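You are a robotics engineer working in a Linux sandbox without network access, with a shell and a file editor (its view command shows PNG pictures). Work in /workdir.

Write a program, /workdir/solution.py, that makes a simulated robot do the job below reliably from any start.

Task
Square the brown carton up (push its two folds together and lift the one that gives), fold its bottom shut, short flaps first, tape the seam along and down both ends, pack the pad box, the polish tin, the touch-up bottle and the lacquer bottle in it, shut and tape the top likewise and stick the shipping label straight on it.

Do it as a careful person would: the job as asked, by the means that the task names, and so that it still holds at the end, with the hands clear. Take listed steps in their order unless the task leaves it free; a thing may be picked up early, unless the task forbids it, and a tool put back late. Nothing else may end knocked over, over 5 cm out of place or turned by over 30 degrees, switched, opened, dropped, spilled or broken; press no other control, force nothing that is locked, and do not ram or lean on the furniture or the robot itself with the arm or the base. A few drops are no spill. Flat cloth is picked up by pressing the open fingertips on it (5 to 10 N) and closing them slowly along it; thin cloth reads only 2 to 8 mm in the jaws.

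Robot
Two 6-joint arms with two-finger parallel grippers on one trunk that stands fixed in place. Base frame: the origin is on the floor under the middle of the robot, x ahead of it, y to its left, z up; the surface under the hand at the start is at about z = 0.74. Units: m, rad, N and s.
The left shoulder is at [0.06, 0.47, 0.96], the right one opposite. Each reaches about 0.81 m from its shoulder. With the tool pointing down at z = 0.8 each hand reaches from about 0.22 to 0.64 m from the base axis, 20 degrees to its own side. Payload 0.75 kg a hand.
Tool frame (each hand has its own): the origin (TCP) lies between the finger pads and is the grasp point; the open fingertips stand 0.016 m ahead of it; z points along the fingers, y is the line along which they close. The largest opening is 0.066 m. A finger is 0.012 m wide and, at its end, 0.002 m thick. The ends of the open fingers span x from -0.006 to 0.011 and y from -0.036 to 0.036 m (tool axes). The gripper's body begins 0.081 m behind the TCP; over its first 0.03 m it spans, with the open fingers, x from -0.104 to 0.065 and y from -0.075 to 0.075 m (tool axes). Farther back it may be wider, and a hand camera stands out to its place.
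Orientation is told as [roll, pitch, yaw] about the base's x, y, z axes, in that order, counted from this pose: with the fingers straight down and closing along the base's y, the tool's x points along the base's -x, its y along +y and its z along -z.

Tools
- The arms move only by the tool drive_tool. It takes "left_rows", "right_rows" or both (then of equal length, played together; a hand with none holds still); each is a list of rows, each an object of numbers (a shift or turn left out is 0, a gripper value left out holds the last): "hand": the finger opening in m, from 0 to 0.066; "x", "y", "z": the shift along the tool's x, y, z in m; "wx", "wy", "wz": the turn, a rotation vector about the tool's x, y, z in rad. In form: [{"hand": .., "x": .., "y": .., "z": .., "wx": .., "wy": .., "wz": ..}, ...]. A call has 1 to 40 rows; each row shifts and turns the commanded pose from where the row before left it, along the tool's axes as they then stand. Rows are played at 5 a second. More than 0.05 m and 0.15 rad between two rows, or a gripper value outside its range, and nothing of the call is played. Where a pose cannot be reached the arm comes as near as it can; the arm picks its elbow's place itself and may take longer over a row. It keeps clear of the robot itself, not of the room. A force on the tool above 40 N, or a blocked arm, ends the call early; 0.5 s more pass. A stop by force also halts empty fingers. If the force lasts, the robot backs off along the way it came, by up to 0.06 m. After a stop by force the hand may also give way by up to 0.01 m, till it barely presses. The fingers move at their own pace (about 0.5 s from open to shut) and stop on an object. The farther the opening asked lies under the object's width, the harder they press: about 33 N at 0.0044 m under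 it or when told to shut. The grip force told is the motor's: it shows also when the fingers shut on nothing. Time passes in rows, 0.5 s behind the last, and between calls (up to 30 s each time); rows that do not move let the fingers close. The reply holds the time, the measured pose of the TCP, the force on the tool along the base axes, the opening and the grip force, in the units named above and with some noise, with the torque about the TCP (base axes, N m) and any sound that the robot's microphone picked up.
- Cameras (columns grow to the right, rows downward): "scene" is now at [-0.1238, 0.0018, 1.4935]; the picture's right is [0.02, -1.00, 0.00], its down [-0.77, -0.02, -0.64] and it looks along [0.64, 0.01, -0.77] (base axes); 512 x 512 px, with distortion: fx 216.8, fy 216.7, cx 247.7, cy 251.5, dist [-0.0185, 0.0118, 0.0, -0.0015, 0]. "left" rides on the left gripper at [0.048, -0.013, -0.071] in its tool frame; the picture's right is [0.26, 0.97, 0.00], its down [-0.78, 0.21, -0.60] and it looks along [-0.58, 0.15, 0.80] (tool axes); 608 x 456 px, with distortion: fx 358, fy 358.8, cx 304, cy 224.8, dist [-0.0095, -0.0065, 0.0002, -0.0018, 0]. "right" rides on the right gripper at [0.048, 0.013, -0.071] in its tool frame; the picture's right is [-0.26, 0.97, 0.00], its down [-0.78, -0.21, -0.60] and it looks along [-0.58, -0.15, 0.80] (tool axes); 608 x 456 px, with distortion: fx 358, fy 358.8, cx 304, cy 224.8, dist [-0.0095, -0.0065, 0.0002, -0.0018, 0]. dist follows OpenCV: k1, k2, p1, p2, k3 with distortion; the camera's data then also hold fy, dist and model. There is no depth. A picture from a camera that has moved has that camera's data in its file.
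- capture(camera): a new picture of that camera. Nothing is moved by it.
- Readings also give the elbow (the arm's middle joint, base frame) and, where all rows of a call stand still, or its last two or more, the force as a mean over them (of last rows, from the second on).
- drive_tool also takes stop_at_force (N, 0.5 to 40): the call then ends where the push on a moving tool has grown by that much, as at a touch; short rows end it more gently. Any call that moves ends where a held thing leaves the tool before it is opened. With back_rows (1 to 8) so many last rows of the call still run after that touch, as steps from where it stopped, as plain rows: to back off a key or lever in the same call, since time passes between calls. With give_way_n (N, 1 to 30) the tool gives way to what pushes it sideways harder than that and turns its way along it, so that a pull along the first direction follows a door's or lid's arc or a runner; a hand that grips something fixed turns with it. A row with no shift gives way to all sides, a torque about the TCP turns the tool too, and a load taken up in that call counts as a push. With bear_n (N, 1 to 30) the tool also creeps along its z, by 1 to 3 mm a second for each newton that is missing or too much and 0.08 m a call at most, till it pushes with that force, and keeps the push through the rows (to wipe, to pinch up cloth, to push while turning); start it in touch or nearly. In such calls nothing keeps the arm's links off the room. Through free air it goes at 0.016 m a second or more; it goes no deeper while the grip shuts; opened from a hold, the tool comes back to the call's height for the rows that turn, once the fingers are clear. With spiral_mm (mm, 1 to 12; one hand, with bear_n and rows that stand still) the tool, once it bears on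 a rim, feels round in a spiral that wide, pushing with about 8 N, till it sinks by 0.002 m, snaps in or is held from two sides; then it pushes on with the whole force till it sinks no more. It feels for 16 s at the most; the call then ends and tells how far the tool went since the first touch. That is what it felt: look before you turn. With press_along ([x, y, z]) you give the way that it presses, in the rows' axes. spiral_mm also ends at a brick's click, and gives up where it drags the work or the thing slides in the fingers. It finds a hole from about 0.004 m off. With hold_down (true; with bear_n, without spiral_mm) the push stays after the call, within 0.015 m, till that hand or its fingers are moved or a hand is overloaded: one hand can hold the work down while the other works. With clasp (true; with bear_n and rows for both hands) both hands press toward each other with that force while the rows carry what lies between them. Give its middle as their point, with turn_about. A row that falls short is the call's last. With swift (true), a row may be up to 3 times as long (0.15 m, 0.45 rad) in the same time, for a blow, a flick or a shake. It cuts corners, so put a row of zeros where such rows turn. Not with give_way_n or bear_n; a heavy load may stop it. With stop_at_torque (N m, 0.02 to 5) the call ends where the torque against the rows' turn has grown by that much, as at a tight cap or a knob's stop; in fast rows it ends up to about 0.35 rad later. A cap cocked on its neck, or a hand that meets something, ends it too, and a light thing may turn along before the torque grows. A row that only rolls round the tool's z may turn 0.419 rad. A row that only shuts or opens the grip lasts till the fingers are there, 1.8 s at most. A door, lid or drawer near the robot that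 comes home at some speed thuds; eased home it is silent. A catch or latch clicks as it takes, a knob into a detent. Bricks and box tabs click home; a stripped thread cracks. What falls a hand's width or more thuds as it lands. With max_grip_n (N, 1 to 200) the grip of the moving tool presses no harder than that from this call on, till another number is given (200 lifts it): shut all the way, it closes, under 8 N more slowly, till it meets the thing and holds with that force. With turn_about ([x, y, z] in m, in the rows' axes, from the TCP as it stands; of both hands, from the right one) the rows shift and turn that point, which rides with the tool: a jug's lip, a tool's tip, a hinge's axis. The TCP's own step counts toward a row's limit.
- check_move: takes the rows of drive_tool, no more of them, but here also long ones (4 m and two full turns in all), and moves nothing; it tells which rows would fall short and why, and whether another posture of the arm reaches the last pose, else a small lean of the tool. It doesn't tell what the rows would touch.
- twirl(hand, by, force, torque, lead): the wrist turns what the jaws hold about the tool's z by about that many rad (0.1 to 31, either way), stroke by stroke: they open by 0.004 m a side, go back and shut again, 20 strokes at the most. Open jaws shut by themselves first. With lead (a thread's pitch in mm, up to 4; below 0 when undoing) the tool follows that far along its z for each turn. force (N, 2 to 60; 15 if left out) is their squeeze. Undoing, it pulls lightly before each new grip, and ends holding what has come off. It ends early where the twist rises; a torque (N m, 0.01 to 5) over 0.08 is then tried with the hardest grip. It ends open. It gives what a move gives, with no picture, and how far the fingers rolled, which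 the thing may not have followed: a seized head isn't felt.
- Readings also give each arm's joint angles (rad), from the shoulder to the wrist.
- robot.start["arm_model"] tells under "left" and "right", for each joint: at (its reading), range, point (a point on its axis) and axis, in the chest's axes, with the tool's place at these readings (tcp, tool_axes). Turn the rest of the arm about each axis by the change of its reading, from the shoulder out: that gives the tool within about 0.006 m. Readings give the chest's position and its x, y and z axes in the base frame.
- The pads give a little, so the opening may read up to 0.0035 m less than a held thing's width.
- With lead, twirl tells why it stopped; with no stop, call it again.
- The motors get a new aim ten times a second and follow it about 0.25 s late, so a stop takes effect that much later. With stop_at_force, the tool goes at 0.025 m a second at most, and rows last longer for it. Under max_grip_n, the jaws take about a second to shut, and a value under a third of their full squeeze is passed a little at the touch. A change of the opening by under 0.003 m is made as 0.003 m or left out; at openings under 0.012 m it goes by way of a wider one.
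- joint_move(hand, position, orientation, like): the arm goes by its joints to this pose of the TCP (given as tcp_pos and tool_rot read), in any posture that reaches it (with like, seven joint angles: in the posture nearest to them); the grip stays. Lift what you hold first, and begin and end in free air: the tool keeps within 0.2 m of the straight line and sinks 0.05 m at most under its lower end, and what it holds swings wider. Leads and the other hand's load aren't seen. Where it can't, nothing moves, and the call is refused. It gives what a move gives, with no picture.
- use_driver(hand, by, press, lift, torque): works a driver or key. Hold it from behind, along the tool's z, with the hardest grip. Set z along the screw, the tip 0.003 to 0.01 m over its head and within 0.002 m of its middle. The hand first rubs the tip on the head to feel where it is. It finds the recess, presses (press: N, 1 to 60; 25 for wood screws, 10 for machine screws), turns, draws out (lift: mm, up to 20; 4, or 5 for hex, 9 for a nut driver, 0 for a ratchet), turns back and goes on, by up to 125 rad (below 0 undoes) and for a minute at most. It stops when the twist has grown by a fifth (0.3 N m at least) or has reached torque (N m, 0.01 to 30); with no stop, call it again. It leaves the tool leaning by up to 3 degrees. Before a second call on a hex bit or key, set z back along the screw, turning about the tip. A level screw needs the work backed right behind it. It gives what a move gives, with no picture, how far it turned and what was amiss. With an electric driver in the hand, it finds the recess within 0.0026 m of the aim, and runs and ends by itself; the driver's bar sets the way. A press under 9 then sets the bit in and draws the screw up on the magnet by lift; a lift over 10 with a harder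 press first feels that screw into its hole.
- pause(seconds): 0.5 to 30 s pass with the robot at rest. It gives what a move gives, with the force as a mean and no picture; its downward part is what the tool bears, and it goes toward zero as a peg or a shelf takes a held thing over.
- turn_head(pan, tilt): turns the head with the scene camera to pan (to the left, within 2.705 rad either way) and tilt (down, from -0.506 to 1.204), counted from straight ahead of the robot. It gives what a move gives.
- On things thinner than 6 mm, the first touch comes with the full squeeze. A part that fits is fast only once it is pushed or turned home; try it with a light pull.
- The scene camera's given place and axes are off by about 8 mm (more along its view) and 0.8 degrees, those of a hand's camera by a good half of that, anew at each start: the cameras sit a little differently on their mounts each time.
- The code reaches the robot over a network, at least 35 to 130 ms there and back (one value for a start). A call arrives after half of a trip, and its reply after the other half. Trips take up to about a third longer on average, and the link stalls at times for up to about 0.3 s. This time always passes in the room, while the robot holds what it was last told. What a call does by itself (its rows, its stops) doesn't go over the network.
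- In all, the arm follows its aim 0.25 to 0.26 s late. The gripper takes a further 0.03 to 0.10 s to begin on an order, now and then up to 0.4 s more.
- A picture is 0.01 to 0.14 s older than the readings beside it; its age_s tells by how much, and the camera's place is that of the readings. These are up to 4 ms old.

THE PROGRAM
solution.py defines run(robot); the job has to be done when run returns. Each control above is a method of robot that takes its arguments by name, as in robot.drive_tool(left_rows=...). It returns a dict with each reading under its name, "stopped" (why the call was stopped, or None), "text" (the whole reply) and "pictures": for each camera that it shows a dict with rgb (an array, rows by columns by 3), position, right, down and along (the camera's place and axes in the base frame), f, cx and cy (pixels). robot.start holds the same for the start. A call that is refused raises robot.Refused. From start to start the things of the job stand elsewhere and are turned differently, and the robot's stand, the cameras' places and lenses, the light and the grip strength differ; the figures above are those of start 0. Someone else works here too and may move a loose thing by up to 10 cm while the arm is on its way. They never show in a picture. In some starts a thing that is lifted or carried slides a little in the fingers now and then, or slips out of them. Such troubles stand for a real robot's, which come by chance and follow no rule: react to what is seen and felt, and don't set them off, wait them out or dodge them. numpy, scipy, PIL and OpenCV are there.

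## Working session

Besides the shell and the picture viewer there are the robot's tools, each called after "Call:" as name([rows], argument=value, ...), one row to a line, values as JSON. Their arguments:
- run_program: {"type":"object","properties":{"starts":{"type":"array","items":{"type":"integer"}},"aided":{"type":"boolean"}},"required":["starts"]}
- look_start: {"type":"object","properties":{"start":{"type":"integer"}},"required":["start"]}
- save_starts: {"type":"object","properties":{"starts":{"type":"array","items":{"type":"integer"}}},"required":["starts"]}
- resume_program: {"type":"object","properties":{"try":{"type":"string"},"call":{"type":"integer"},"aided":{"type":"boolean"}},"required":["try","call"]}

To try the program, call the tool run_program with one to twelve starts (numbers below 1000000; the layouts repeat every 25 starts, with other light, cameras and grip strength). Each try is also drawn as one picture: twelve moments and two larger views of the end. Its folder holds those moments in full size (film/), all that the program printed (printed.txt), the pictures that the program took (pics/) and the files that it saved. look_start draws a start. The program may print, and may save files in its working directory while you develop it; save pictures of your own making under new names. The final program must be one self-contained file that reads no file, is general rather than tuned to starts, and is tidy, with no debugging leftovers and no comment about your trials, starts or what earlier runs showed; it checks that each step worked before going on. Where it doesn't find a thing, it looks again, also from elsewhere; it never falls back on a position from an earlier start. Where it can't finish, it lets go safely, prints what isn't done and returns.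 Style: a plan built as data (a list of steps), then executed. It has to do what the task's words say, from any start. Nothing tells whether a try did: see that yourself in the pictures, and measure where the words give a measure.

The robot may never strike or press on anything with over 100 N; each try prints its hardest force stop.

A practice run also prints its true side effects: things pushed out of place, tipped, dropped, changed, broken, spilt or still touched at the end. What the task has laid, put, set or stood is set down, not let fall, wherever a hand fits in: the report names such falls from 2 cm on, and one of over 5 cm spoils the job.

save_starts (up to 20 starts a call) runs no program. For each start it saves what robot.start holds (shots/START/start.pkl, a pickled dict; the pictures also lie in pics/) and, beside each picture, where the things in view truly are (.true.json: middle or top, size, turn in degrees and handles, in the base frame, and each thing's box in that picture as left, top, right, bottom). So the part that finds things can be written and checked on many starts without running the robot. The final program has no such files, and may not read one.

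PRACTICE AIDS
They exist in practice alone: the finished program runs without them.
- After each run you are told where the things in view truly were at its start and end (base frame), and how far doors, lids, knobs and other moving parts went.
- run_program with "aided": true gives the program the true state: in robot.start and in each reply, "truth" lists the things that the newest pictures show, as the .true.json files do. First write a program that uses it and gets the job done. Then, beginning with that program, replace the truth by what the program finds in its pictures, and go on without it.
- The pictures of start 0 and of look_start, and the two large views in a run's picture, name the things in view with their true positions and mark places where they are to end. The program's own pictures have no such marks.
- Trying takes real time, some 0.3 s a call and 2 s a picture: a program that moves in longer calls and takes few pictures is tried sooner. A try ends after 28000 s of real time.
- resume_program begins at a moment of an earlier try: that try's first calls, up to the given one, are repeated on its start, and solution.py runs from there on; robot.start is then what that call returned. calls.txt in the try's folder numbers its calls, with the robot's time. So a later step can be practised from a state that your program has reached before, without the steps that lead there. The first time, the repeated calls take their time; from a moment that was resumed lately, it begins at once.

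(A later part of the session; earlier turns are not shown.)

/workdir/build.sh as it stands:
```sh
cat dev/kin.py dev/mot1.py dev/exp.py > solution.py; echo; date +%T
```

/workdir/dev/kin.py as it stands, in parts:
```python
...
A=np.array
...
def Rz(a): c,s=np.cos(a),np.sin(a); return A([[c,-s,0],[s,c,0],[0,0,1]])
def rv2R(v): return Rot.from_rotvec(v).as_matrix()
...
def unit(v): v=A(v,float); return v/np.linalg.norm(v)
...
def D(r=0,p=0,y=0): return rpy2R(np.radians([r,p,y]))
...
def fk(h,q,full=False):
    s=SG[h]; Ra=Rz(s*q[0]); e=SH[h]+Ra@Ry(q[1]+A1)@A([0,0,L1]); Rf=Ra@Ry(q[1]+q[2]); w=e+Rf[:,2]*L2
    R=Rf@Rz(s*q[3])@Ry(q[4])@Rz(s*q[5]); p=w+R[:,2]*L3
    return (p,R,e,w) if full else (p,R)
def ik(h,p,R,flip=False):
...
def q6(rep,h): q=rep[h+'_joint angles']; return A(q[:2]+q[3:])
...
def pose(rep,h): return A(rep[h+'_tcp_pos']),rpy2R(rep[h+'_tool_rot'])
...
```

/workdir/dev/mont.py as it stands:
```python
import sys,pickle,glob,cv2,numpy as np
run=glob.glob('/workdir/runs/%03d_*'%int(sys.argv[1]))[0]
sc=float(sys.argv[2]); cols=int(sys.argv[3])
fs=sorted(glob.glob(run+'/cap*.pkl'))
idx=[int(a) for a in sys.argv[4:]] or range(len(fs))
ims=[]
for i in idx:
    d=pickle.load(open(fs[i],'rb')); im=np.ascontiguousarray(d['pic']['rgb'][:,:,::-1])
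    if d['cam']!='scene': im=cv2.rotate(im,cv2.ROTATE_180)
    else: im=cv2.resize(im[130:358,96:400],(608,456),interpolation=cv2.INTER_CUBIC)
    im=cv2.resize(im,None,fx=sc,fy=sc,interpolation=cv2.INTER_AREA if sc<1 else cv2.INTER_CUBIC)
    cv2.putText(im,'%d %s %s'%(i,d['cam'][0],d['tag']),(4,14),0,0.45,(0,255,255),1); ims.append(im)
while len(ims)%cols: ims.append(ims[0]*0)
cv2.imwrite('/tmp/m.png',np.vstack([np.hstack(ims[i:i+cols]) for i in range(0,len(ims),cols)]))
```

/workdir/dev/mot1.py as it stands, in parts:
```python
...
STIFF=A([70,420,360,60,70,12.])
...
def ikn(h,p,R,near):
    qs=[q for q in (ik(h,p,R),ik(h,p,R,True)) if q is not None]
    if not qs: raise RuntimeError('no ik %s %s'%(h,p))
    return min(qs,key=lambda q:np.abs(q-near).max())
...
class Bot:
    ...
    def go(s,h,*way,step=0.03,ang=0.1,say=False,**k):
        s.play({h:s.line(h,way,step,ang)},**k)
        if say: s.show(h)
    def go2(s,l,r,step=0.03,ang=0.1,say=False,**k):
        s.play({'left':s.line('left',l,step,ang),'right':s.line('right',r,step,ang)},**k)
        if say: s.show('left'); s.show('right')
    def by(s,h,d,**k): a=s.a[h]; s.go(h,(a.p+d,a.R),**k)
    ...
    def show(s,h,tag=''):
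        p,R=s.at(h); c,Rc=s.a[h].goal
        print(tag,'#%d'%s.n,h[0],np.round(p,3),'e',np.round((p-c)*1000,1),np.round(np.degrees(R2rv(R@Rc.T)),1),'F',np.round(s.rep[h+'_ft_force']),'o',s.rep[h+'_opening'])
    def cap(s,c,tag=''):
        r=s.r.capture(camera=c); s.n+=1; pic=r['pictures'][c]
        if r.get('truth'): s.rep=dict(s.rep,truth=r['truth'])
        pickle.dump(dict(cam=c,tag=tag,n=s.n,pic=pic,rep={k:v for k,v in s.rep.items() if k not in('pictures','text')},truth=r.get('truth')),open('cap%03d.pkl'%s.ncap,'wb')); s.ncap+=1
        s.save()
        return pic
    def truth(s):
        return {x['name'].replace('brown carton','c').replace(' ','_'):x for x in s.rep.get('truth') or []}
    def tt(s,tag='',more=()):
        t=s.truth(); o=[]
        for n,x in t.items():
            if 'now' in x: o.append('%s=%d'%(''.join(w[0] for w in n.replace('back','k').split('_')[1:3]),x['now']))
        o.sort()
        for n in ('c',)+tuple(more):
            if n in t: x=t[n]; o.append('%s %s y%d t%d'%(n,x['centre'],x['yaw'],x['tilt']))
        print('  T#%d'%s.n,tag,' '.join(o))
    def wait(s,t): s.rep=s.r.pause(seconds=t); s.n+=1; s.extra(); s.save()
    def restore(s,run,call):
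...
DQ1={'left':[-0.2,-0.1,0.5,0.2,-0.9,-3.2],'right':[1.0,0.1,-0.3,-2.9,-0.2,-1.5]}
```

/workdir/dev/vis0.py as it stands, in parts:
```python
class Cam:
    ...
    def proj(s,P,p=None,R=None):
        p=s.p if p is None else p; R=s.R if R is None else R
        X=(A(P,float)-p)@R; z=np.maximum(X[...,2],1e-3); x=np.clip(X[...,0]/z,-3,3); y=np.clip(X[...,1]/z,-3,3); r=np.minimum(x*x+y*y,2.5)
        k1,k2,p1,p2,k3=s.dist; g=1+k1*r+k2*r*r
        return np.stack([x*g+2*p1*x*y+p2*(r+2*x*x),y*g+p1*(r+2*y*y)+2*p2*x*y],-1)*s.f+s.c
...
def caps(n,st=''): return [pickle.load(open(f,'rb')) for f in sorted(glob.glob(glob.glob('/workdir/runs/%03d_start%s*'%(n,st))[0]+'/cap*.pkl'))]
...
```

View /tmp/m.png

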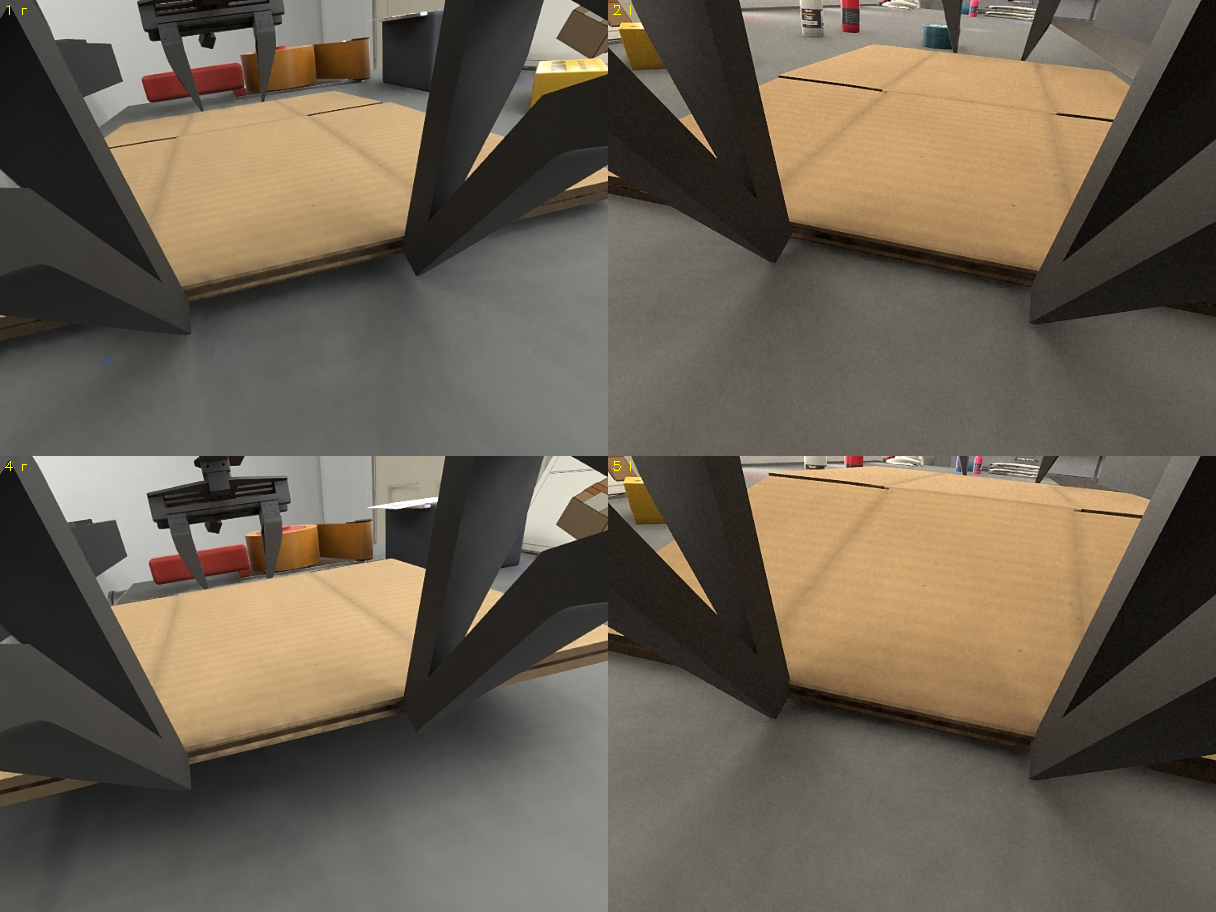

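```bash
cd /workdir
cat > dev/exp.py <<'E'
def run(robot):
    b=Bot(robot,DQ1); b.restore('012',15)
    RL=D(0,-20,-90); RR=D(0,-25,90); X=0.363
    b.cap('scene')
    def arc(f,r=0.14):
        f=np.radians(f); return A([X,0.049-r*np.cos(f)-0.008,0.761+(r-0.012)*np.sin(f)])
    def sweep(f0,f1,F):
        b.go2([b.L.goal],[(arc(f),RR) for f in np.linspace(f0,f1,8)[1:]],step=0.01,force=dict(left=[0,-F,0],right=[0,F,0])); b.show('right'); b.tt(f1)
    sweep(15,30,4); sweep(30,60,0); sweep(60,90,0)
    b.cap('scene')
    b.by('right',[0,-0.06,0],step=0.01); b.tt('released');b.wait(3); b.tt()
    b.cap('scene')
    b.go('right',(arc(90),RR),step=0.01); b.tt()
    b.go('left',(b.L.p+[0,0,0.002],D(0,-35,-90)),ang=0.05); b.tt()
    sweep(90,115,0)
    b.cap('scene')
    b.go('right',(arc(90)+[0,-0.06,0],RR),step=0.01); b.tt('released');b.wait(3); b.tt()
E
sh build.sh
```

```text
06:00:12
```

Call:
resume_program(try="012_start1", call=15, aided=true)

```text
start 1: the program ran to its end; ended at 47 s after 14 calls; force stops 0; side effects: parcel left is still touched; parcel right is still touched; picture: runs/013_start1/film.png
truly, at the start (base frame, m): brown carton middle [0.363, 0.145, 0.742], turned -90.0 degrees; pad box middle [0.604, 0.056, 0.754], turned 46.0 degrees; brown carton inside top [0.318, 0.145, 0.813], turned -90.0 degrees; polish tin middle [0.437, -0.235, 0.753], turned 12.0 degrees; touch-up bottle middle [0.598, -0.302, 0.777], turned -30.0 degrees; lacquer bottle middle [0.612, -0.198, 0.777], turned -174.0 degrees; shipping label middle [0.576, 0.24, 0.815], turned -90.0 degrees; brown carton back wall middle [0.363, 0.005, 0.751], turned to 178.0 degrees (shut 90.0, open 0.0); brown carton back bottom flap middle [0.277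, 0.005, 0.751], turned to 0.0 degrees (shut 90.0, open 0.0); brown carton left bottom flap middle [0.28, 0.175, 0.748], turned to 0.0 degrees (shut 90.0, open 0.0); brown carton back top flap middle [0.449, 0.005, 0.751], turned to 0.0 degrees (shut 90.0, open 0.0); brown carton left wall middle [0.363, 0.175, 0.748], turned to 2.0 degrees (shut 90.0, open 0.0); brown carton front bottom flap middle [0.277, 0.145, 0.742], turned to 0.0 degrees (shut 90.0, open 0.0); brown carton left top flap middle [0.445, 0.175, 0.748], turned to 0.0 degrees (shut 90.0, open 0.0); brown carton front top flap middle [0.449, 0.145, 0.742], turned to 0.0 degrees (shut 90.0, open 0.0); red tape gun middle [0.406, 0.384, 0.769], turned 2.0 degrees
truly, at the end (base frame, m): brown carton middle [0.366, 0.147, 0.769], turned -89.0 degrees; pad box middle [0.604, 0.056, 0.754], turned 46.0 degrees; brown carton inside top [0.321, 0.166, 0.838], turned -89.0 degrees; polish tin middle [0.437, -0.235, 0.753], turned 12.0 degrees; touch-up bottle middle [0.598, -0.302, 0.777], turned -30.0 degrees; lacquer bottle middle [0.612, -0.198, 0.777], turned -174.0 degrees; shipping label middle [0.576, 0.24, 0.815], turned -90.0 degrees; brown carton right wall middle [0.367, 0.018, 0.861], turned to 47.1 degrees (shut 90.0, open 0.0); brown carton left wall middle [0.365, 0.214, 0.807], turned to 47.1 degrees (shut 90.0, open 0.0); brown carton right bottom flap middle [0.285, 0.017, 0.861], turned to -0.0 degrees (shut 90.0, open 0.0); brown carton right top flap middle [0.45, 0.02, 0.861], turned to 0.0 degrees (shut 90.0, open 0.0); brown carton left bottom flap middle [0.283, 0.213, 0.807], turned to 0.0 degrees (shut 90.0, open 0.0); brown carton back wall middle [0.367, 0.085, 0.898], turned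 to 132.9 degrees (shut 90.0, open 0.0); brown carton left top flap middle [0.447, 0.215, 0.807], turned to 0.0 degrees (shut 90.0, open 0.0); brown carton back bottom flap middle [0.28, 0.084, 0.898], turned to 0.0 degrees (shut 90.0, open 0.0); brown carton front bottom flap middle [0.279, 0.146, 0.77], turned to 0.2 degrees (shut 90.0, open 0.0)
truly, parts that move: brown carton back wall turns from 90 (shut) to 0 (open) degrees: 178 at the start, 98.3 to 178 on the way, 132.9 at the end; brown carton back bottom flap turns from 90 (shut) to 0 (open) degrees: 0 at the start, 0 to 0 on the way, 0 at the end; brown carton left bottom flap turns from 90 (shut) to 0 (open) degrees: 0 at the start, 0 to 0 on the way, 0 at the end; brown carton back top flap turns from 90 (shut) to 0 (open) degrees: 0 at the start, 0 to 0 on the way, 0 at the end; brown carton left wall turns from 90 (shut) to 0 (open) degrees: 2 at the start, 2 to 81.8 on the way, 47.1 at the end; brown carton front bottom flap turns from 90 (shut) to 0 (open) degrees: 0 at the start, 0 to 0.2 on the way, 0.2 at the end; brown carton left top flap turns from 90 (shut) to 0 (open) degrees: 0 at the start, 0 to 0 on the way, 0 at the end; brown carton front top flap turns from 90 (shut) to 0 (open) degrees: 0 at the start, 0 to 0.1 on the way, 0.1 at the end
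 #17 r [ 0.366 -0.087  0.824] e [ 3.5 -6.6 -1.1] [-0.3  0.1 -0.4] F [-0. -7. -7.] o 0.066
  T#17 30 fb=0 ft=0 kb=0 kt=0 kw=157 lb=0 lt=0 lw=22 rb=0 c [0.362, 0.15, 0.746] y-90 t2
 #18 r [ 0.375 -0.039  0.875] e [11.6 -9.9  3.1] [-0.3 -0.4 -0.6] F [ -8. -15.   4.] o 0.066
  T#18 60 fb=0 ft=0 kb=0 kt=0 kw=123 lb=0 lt=0 lw=56 rb=0 c [0.363, 0.149, 0.742] y-90 t0
 #19 r [0.4   0.015 0.899] e [ 37.4 -25.8   9.9] [-0.2 -1.7 -1.8] F [ -8. -26.  10.] o 0.066
  T#19 90 fb=0 ft=0 kt=0 kw=99 lb=0 lt=0 lw=80 rb=0 c [0.363, 0.148, 0.742] y-90 t0
  T#21 released fb=0 ft=0 kb=0 kw=100 lb=0 lt=0 lw=79 rb=0 c [0.362, 0.148, 0.742] y-90 t0
  T#22  fb=0 ft=0 kb=0 kw=100 lb=0 lt=0 lw=79 rb=0 c [0.362, 0.148, 0.742] y-90 t0
  T#24  fb=0 ft=0 kt=0 kw=98 lb=0 lt=0 lw=81 rb=0 c [0.363, 0.148, 0.742] y-89 t0
  T#25  fb=0 ft=0 kb=0 kt=0 kw=115 lb=0 lt=0 lw=64 rb=0 c [0.361, 0.148, 0.776] y-90 t20
 #26 r [0.379 0.09  0.893] e [ 15.9 -10.7  16.4] [ 0.5 -1.3  0.5] F [-12. -29.  12.] o 0.066
  T#26 115 fb=0 ft=0 kb=0 kt=0 kw=136 lb=0 lt=0 lw=43 rb=0 c [0.369, 0.176, 0.808] y-88 t42
  T#28 released fb=0 kb=0 kw=133 lb=0 lt=0 lw=47 rb=0 rt=0 rw=47 c [0.366, 0.147, 0.77] y-89 t16
  T#29  fb=0 kb=0 kw=132 lb=0 lt=0 lw=47 rb=0 rt=0 rw=47 c [0.366, 0.147, 0.769] y-89 t16
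```

```bash
cd /workdir
cat > dev/exp.py <<'E'
def run(robot):
    b=Bot(robot,DQ1); b.restore('012',15)
    X=0.363; C=A([0,0,0.016])+A([-0.004,0,0])
    b.cap('scene')
    def arc(f,R,r=0.14):
        f=np.radians(f); return A([X,0.050-r*np.cos(f),0.7435+r*np.sin(f)])-R@C,R
    RR=D(0,-25,90)
    def sweep(f0,f1,F,l=None):
        b.go2(l or [b.L.goal],[arc(f,RR) for f in np.linspace(f0,f1,8)[1:]],step=0.01,force=dict(left=[0,-F,0],right=[0,F,0])); b.show('right'); b.tt(f1)
    tip=b.L.p+b.L.R@C
    sweep(15,35,4)
    R=D(0,-33,-90); sweep(35,65,1,[(tip-R@C,R)])
    b.cap('scene')
    b.go('left',(b.L.p+[0,0.03,0.03],b.L.R),([X,0.33,0.95],b.L.R),step=0.015,force=dict(left=[0,0,0])); b.tt('left away')
    b.cap('scene')
    b.go('right',*[arc(f,RR,0.141) for f in (60,55,50,45,40,35,30)],step=0.01); b.tt('back to 30');b.wait(3); b.tt()
    b.cap('scene'); b.cap('right')
E
sh build.sh
```

```text
06:02:26
```

Call:
resume_program(try="012_start1", call=15, aided=true)

```text
start 1: the program ran to its end; ended at 37 s after 10 calls; force stops 0; side effects: none; picture: runs/014_start1/film.png
truly, at the start (base frame, m): brown carton middle [0.363, 0.145, 0.742], turned -90.0 degrees; pad box middle [0.604, 0.056, 0.754], turned 46.0 degrees; brown carton inside top [0.318, 0.145, 0.813], turned -90.0 degrees; polish tin middle [0.437, -0.235, 0.753], turned 12.0 degrees; touch-up bottle middle [0.598, -0.302, 0.777], turned -30.0 degrees; lacquer bottle middle [0.612, -0.198, 0.777], turned -174.0 degrees; shipping label middle [0.576, 0.24, 0.815], turned -90.0 degrees; brown carton back wall middle [0.363, 0.005, 0.751], turned to 178.0 degrees (shut 90.0, open 0.0); brown carton back bottom flap middle [0.277, 0.005, 0.751], turned to 0.0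 degrees (shut 90.0, open 0.0); brown carton left bottom flap middle [0.28, 0.175, 0.748], turned to 0.0 degrees (shut 90.0, open 0.0); brown carton back top flap middle [0.449, 0.005, 0.751], turned to 0.0 degrees (shut 90.0, open 0.0); brown carton left wall middle [0.363, 0.175, 0.748], turned to 2.0 degrees (shut 90.0, open 0.0); brown carton front bottom flap middle [0.277, 0.145, 0.742], turned to 0.0 degrees (shut 90.0, open 0.0); brown carton left top flap middle [0.445, 0.175, 0.748], turned to 0.0 degrees (shut 90.0, open 0.0); brown carton front top flap middle [0.449, 0.145, 0.742], turned to 0.0 degrees (shut 90.0, open 0.0); red tape gun middle [0.406, 0.384, 0.769], turned 2.0 degrees
truly, at the end (base frame, m): brown carton middle [0.371, 0.234, 0.742], turned -92.0 degrees; pad box middle [0.604, 0.056, 0.754], turned 46.0 degrees; brown carton inside top [0.327, 0.235, 0.813], turned -92.0 degrees; polish tin middle [0.437, -0.235, 0.753], turned 12.0 degrees; touch-up bottle middle [0.598, -0.302, 0.777], turned -30.0 degrees; lacquer bottle middle [0.612, -0.198, 0.777], turned -174.0 degrees; shipping label middle [0.576, 0.24, 0.815], turned -90.0 degrees; brown carton right wall middle [0.367, 0.068, 0.768], turned to 21.8 degrees (shut 90.0, open 0.0); brown carton right bottom flap middle [0.284, 0.071, 0.769], turned to 1.2 degrees (shut 90.0, open 0.0); brown carton right top flap middle [0.449, 0.066, 0.768], turned to 0.5 degrees (shut 90.0, open 0.0); brown carton back wall middle [0.368, 0.104, 0.798], turned to 158.2 degrees (shut 90.0, open 0.0); brown carton left wall middle [0.372, 0.269, 0.772], turned to 21.8 degrees (shut 90.0, open 0.0); brown carton left bottom flap middle [0.29, 0.272, 0.771], turned to 0.3 degrees (shut 90.0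, open 0.0); brown carton back bottom flap middle [0.281, 0.106, 0.798], turned to -0.4 degrees (shut 90.0, open 0.0); brown carton back top flap middle [0.454, 0.101, 0.798], turned to 0.3 degrees (shut 90.0, open 0.0); red tape gun middle [0.406, 0.384, 0.769], turned 2.0 degrees
truly, parts that move: brown carton back wall turns from 90 (shut) to 0 (open) degrees: 178 at the start, 116.4 to 178 on the way, 158.2 at the end; brown carton back bottom flap turns from 90 (shut) to 0 (open) degrees: 0 at the start, -0.4 to 0 on the way, -0.4 at the end; brown carton left bottom flap turns from 90 (shut) to 0 (open) degrees: 0 at the start, 0 to 0.3 on the way, 0.3 at the end; brown carton back top flap turns from 90 (shut) to 0 (open) degrees: 0 at the start, 0 to 0.3 on the way, 0.3 at the end; brown carton left wall turns from 90 (shut) to 0 (open) degrees: 2 at the start, 2 to 63.6 on the way, 21.8 at the end; brown carton front bottom flap turns from 90 (shut) to 0 (open) degrees: 0 at the start, 0 to 0 on the way, 0 at the end; brown carton left top flap turns from 90 (shut) to 0 (open) degrees: 0 at the start, 0 to 0 on the way, 0 at the end; brown carton front top flap turns from 90 (shut) to 0 (open) degrees: 0 at the start, 0 to 0.1 on the way, 0.1 at the end
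 #17 r [ 0.366 -0.081  0.837] e [ 3.  -5.5  0.1] [ 0.  -0.  -0.3] F [-1. -7. -7.] o 0.066
  T#17 35 ft=0 kt=0 kw=151 lb=0 lt=0 lw=28 rb=0 rt=0 rw=28 c [0.362, 0.149, 0.746] y-90 t2
 #18 r [ 0.368 -0.024  0.883] e [ 4.6 -4.8 -0.2] [ 0.1 -0.1 -0.4] F [ -8. -14.   1.] o 0.066
  T#18 65 kb=0 kt=0 kw=116 lb=0 lt=0 lw=63 rb=0 rt=0 rw=63 c [0.362, 0.15, 0.744] y-90 t1
   > 20 heard: thud
  T#20 left away kb=0 kt=0 kw=158 lb=0 lw=21 rb=1 rt=0 rw=21 c [0.371, 0.234, 0.742] y-92 t0
  T#22 back to 30 kb=0 kt=0 kw=158 lb=0 lw=21 rb=1 rt=0 rw=21 c [0.371, 0.234, 0.742] y-92 t0
  T#23  kb=0 kt=0 kw=158 lb=0 lw=21 rb=1 rt=0 rw=21 c [0.371, 0.234, 0.742] y-92 t0
```

```bash
cd /workdir
cat >> dev/vis0.py <<'E'
CAL1={'left':(np.radians([-0.2,-0.1,0.5,0.2,-0.9,-3.2]),np.radians([-0.1,0.2,0.6]),A([-2,-2,8])*1e-3),'right':(np.radians([1.0,0.1,-0.3,-2.9,-0.2,-1.5]),np.radians([-0.5,0.6,0.1]),A([2,-2,-2])*1e-3)}
def calcam(d,CAL=CAL1):
    c=Cam(d['pic']); h=d['cam']
    if h=='scene': return c
    pt,Rt=pose(d['rep'],h); q0=q6(d['rep'],h); q=min([ik(h,pt,Rt),ik(h,pt,Rt,True)],key=lambda q:abs(q-q0).max()); dq,dr,dp=CAL[h]; p,R=fk(h,q+dq)
    c.p=p+R@(Rt.T@(c.p-pt)+dp); c.R=R@Rt.T@c.R@rv2R(dr); c.tcp=(p,R); return c
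def rect(c,o,u,v,nu,nv,res,grid=0.01):
    U,V=np.meshgrid(np.arange(nu)*res,np.arange(nv)*res); P=A(o)+U[...,None]*A(u)+V[...,None]*A(v); uv=c.proj(P).astype(np.float32)
    im=cv2.remap(np.ascontiguousarray(c.rgb[:,:,::-1]),uv[...,0],uv[...,1],cv2.INTER_CUBIC); im=(255*(im/255.)**0.7).astype(np.uint8)
    g=round(grid/res)
    for i in range(0,nu,g):
        for j in range(0,nv,g): cv2.circle(im,(i,j),1 if i%(5*g) or j%(5*g) else 2,(0,255,255) if i%(5*g) or j%(5*g) else (255,0,0),-1)
    return im
E
cat > /tmp/t.py <<'E'
exec(open('dev/kin.py').read()); exec(open('dev/vis0.py').read())
C=caps(5); C4=caps(6)
a=rect(calcam(C[1]),[0.25,0.47,0.793],[1,0,0],[0,-1,0],990,450,1/3000)
b=rect(calcam(C[0]),[0.47,0.42,0.793],[1,0,0],[0,-1,0],500,450,1/5000)
c=rect(calcam(C[1]),[0.25,0.47,0.742],[1,0,0],[0,-1,0],990,450,1/3000)
d=rect(calcam(C4[2]),[0.22,0.35,0.83],[1,0,0],[0,0,-1],500,450,1/2500)
cv2.imwrite('/tmp/m.png',np.vstack([np.hstack([a,b]),np.hstack([c,d])]))
E
python3 /tmp/t.py
```

```text
(no output)
```

View /tmp/m.png

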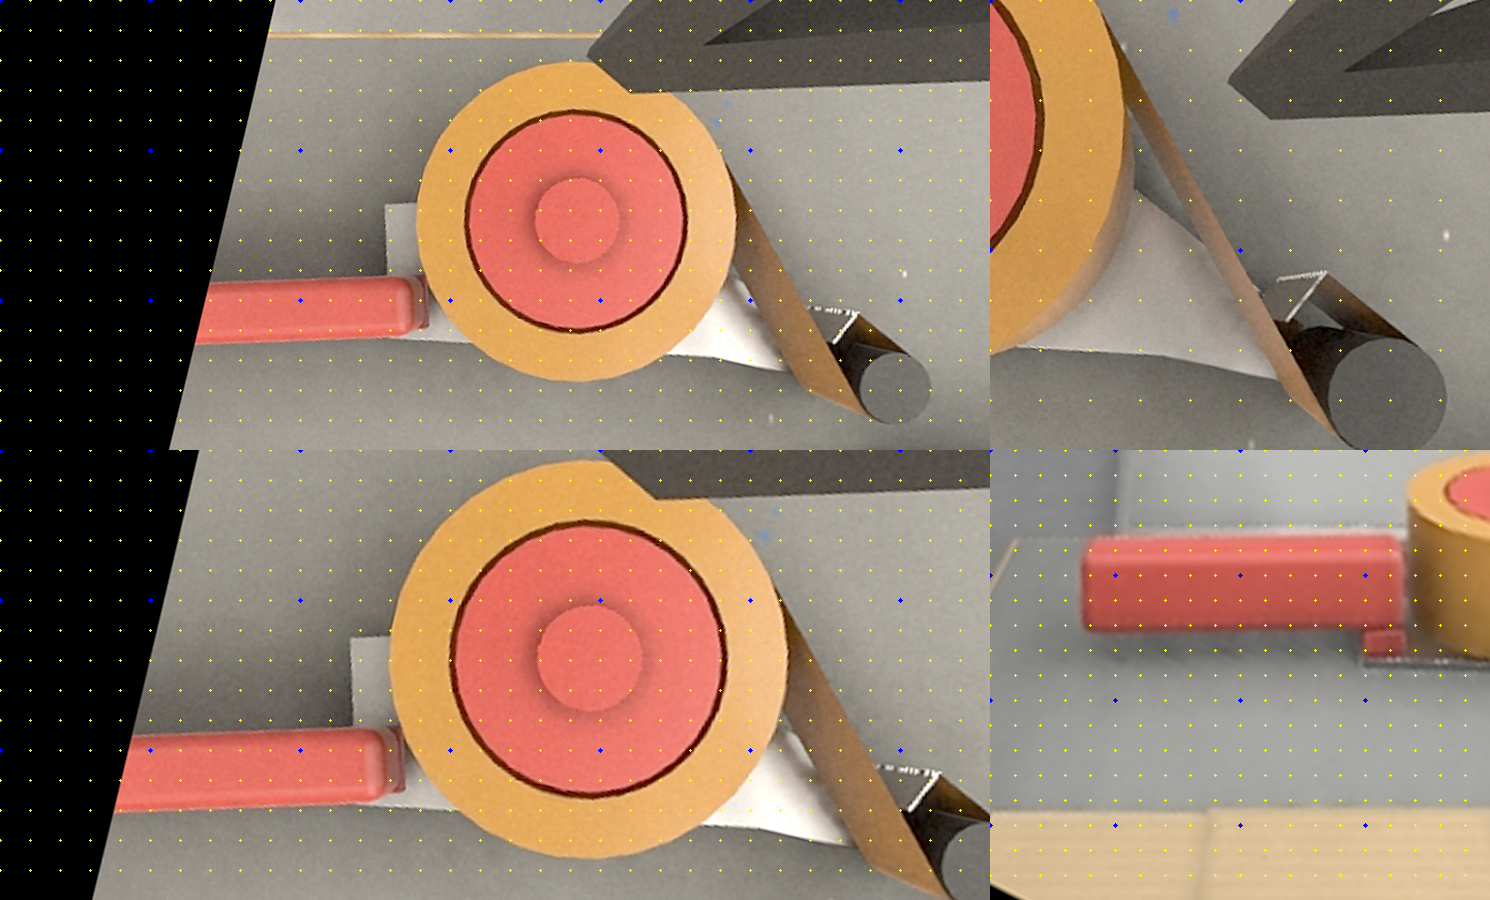

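```bash
cd /workdir
cat >> dev/mot1.py <<'E'
def gun_pose(b):
    g=b.truth()['red_tape_gun']; R=Rz(np.radians(g['yaw'])); return A(g['centre'])-R@[-.1415,.0505,0],R
def gunR(a,travel,up=(0,0,1)):
    a=np.radians(a); t=unit(travel); n=unit(up); gx=-t*np.cos(a)-n*np.sin(a); gy=-t*np.sin(a)+n*np.cos(a); return np.c_[gx,gy,np.cross(gx,gy)]
def swing(b,h,p,R,flip=None,step=0.07):
    a=b.a[h]; q=ikn(h,A(p,float),R,a.q) if flip is None else ik(h,A(p,float),R,flip)
    n=int(np.ceil(max(abs((q-a.q)*[1,1,1,.8,1,.7]).max()/step,np.linalg.norm(p-a.p)/0.025,1)))
    return [(a.q+(q-a.q)*i/n,None) for i in range(1,n+1)]
E
cat > /tmp/t.py <<'E'
exec(open('dev/kin.py').read()); exec(open('dev/vis0.py').read()); exec(open('dev/mot1.py').read())
TP=A([-0.187,0.0316,-0.003]); TR=D(0,-33,0)
for x,z in((0.38,0.765),(0.45,0.765),(0.42,0.857),(0.42,0.93)):
  for y,a in((-0.11,100),(-0.1,70),(0,45),(0.11,35),(0.12,70)):
    Rg=gunR(a,[0,1,0]); p=A([x,y,z])+Rg@TP; print(x,z,y,a,np.round(p,2),np.round(ik('left',p,Rg@TR),2),np.round(ik('left',p,Rg@TR,True)[3:],2))
E
python3 /tmp/t.py
```

```text
Traceback (most recent call last):
  File "/tmp/t.py", line 5, in <module>
    Rg=gunR(a,[0,1,0]); p=A([x,y,z])+Rg@TP; print(x,z,y,a,np.round(p,2),np.round(ik('left',p,Rg@TR),2),np.round(ik('left',p,Rg@TR,True)[3:],2))
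                                                                        ~~~~~~~~^^^^^^^^^^^^^^^^^^^^^^
TypeError: unsupported operand type(s) for *: 'NoneType' and 'float'
```

```bash
cd /workdir; cat build.sh; cat dev/kin.py; ls runs
```

```text
cat dev/kin.py dev/mot1.py dev/exp.py > solution.py; echo; date +%T
import numpy as np, cv2, pickle, math, time
from scipy.spatial.transform import Rotation as Rot
R0=np.diag([-1.,1.,-1.])
A=np.array
def Rx(a): c,s=np.cos(a),np.sin(a); return A([[1,0,0],[0,c,-s],[0,s,c]])
def Ry(a): c,s=np.cos(a),np.sin(a); return A([[c,0,s],[0,1,0],[-s,0,c]])
def Rz(a): c,s=np.cos(a),np.sin(a); return A([[c,-s,0],[s,c,0],[0,0,1]])
def rv2R(v): return Rot.from_rotvec(v).as_matrix()
def R2rv(R): return Rot.from_matrix(R).as_rotvec()
def unit(v): v=A(v,float); return v/np.linalg.norm(v)
def rpy2R(r): return Rot.from_euler('xyz',r).as_matrix()@R0
def R2rpy(R): return Rot.from_matrix(R@R0).as_euler('xyz')
def D(r=0,p=0,y=0): return rpy2R(np.radians([r,p,y]))
def frame_zy(z,y):
    z=unit(z); y=unit(A(y,float)-z*np.dot(y,z)); return np.c_[np.cross(y,z),y,z]
def frame_zx(z,x):
    z=unit(z); x=unit(A(x,float)-z*np.dot(x,z)); return np.c_[x,np.cross(z,x),z]
SH={'left':A([0.06,0.47,0.96]),'right':A([0.06,-0.47,0.96])}
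SG={'left':-1.,'right':1.}
L1=math.hypot(0.3,0.06); A1=math.atan2(0.06,0.3); L2=0.3; L3=0.1997
QLO=A([-3.054,-1.815,0.035,-3.054,-1.8326,-3.054]); QHI=A([3.054,1.2217,3.1067,3.054,2.199,3.054])
def fk(h,q,full=False):
    s=SG[h]; Ra=Rz(s*q[0]); e=SH[h]+Ra@Ry(q[1]+A1)@A([0,0,L1]); Rf=Ra@Ry(q[1]+q[2]); w=e+Rf[:,2]*L2
    R=Rf@Rz(s*q[3])@Ry(q[4])@Rz(s*q[5]); p=w+R[:,2]*L3
    return (p,R,e,w) if full else (p,R)
def ik(h,p,R,flip=False):
    s=SG[h]; w=A(p)-R[:,2]*L3-SH[h]; az=math.atan2(w[1],w[0]); r=math.hypot(w[0],w[1]); d=np.linalg.norm(w)
    c=(d*d-L1*L1-L2*L2)/(2*L1*L2)
    if abs(c)>1: return None
    b=math.acos(c); a=math.atan2(r,w[2])-math.atan2(L2*math.sin(b),L1+L2*c)
    q1=a-A1; q2=b+A1
    M=(Rz(az)@Ry(q1+q2)).T@R
    q4=math.acos(np.clip(M[2,2],-1,1)); q3=math.atan2(M[1,2],M[0,2]); q5=math.atan2(M[2,1],-M[2,0])
    if flip:
        q4=-q4; q3=q3-math.copysign(math.pi,q3); q5=q5-math.copysign(math.pi,q5)
    return A([s*az,q1,q2,s*q3,q4,s*q5])
def margin(q): return -1 if q is None else float(min((q-QLO).min(),(QHI-q).min()))
def q6(rep,h): q=rep[h+'_joint angles']; return A(q[:2]+q[3:])
CAMP={'left':A([0.048,-0.013,-0.071]),'right':A([0.048,0.013,-0.071])}
def camR(h):
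    s=-SG[h]; return frame_zx([-0.58,0.15*s,0.80],[0.26*s,0.97,0])
def pose(rep,h): return A(rep[h+'_tcp_pos']),rpy2R(rep[h+'_tool_rot'])
def look_pose(h,target,direction,dist,xhint):
    """tool pose whose camera looks at target along direction"""
    Rc=frame_zy(direction,xhint); R=Rc@camR(h).T
    return A(target)-unit(direction)*dist-R@CAMP[h],R
003_start1
004_start1
005_start1
006_start1
007_start1
008_start1
008_start2
009_start1
009_start2
010_start1
011_start1
012_start1
013_start1
014_start1
```

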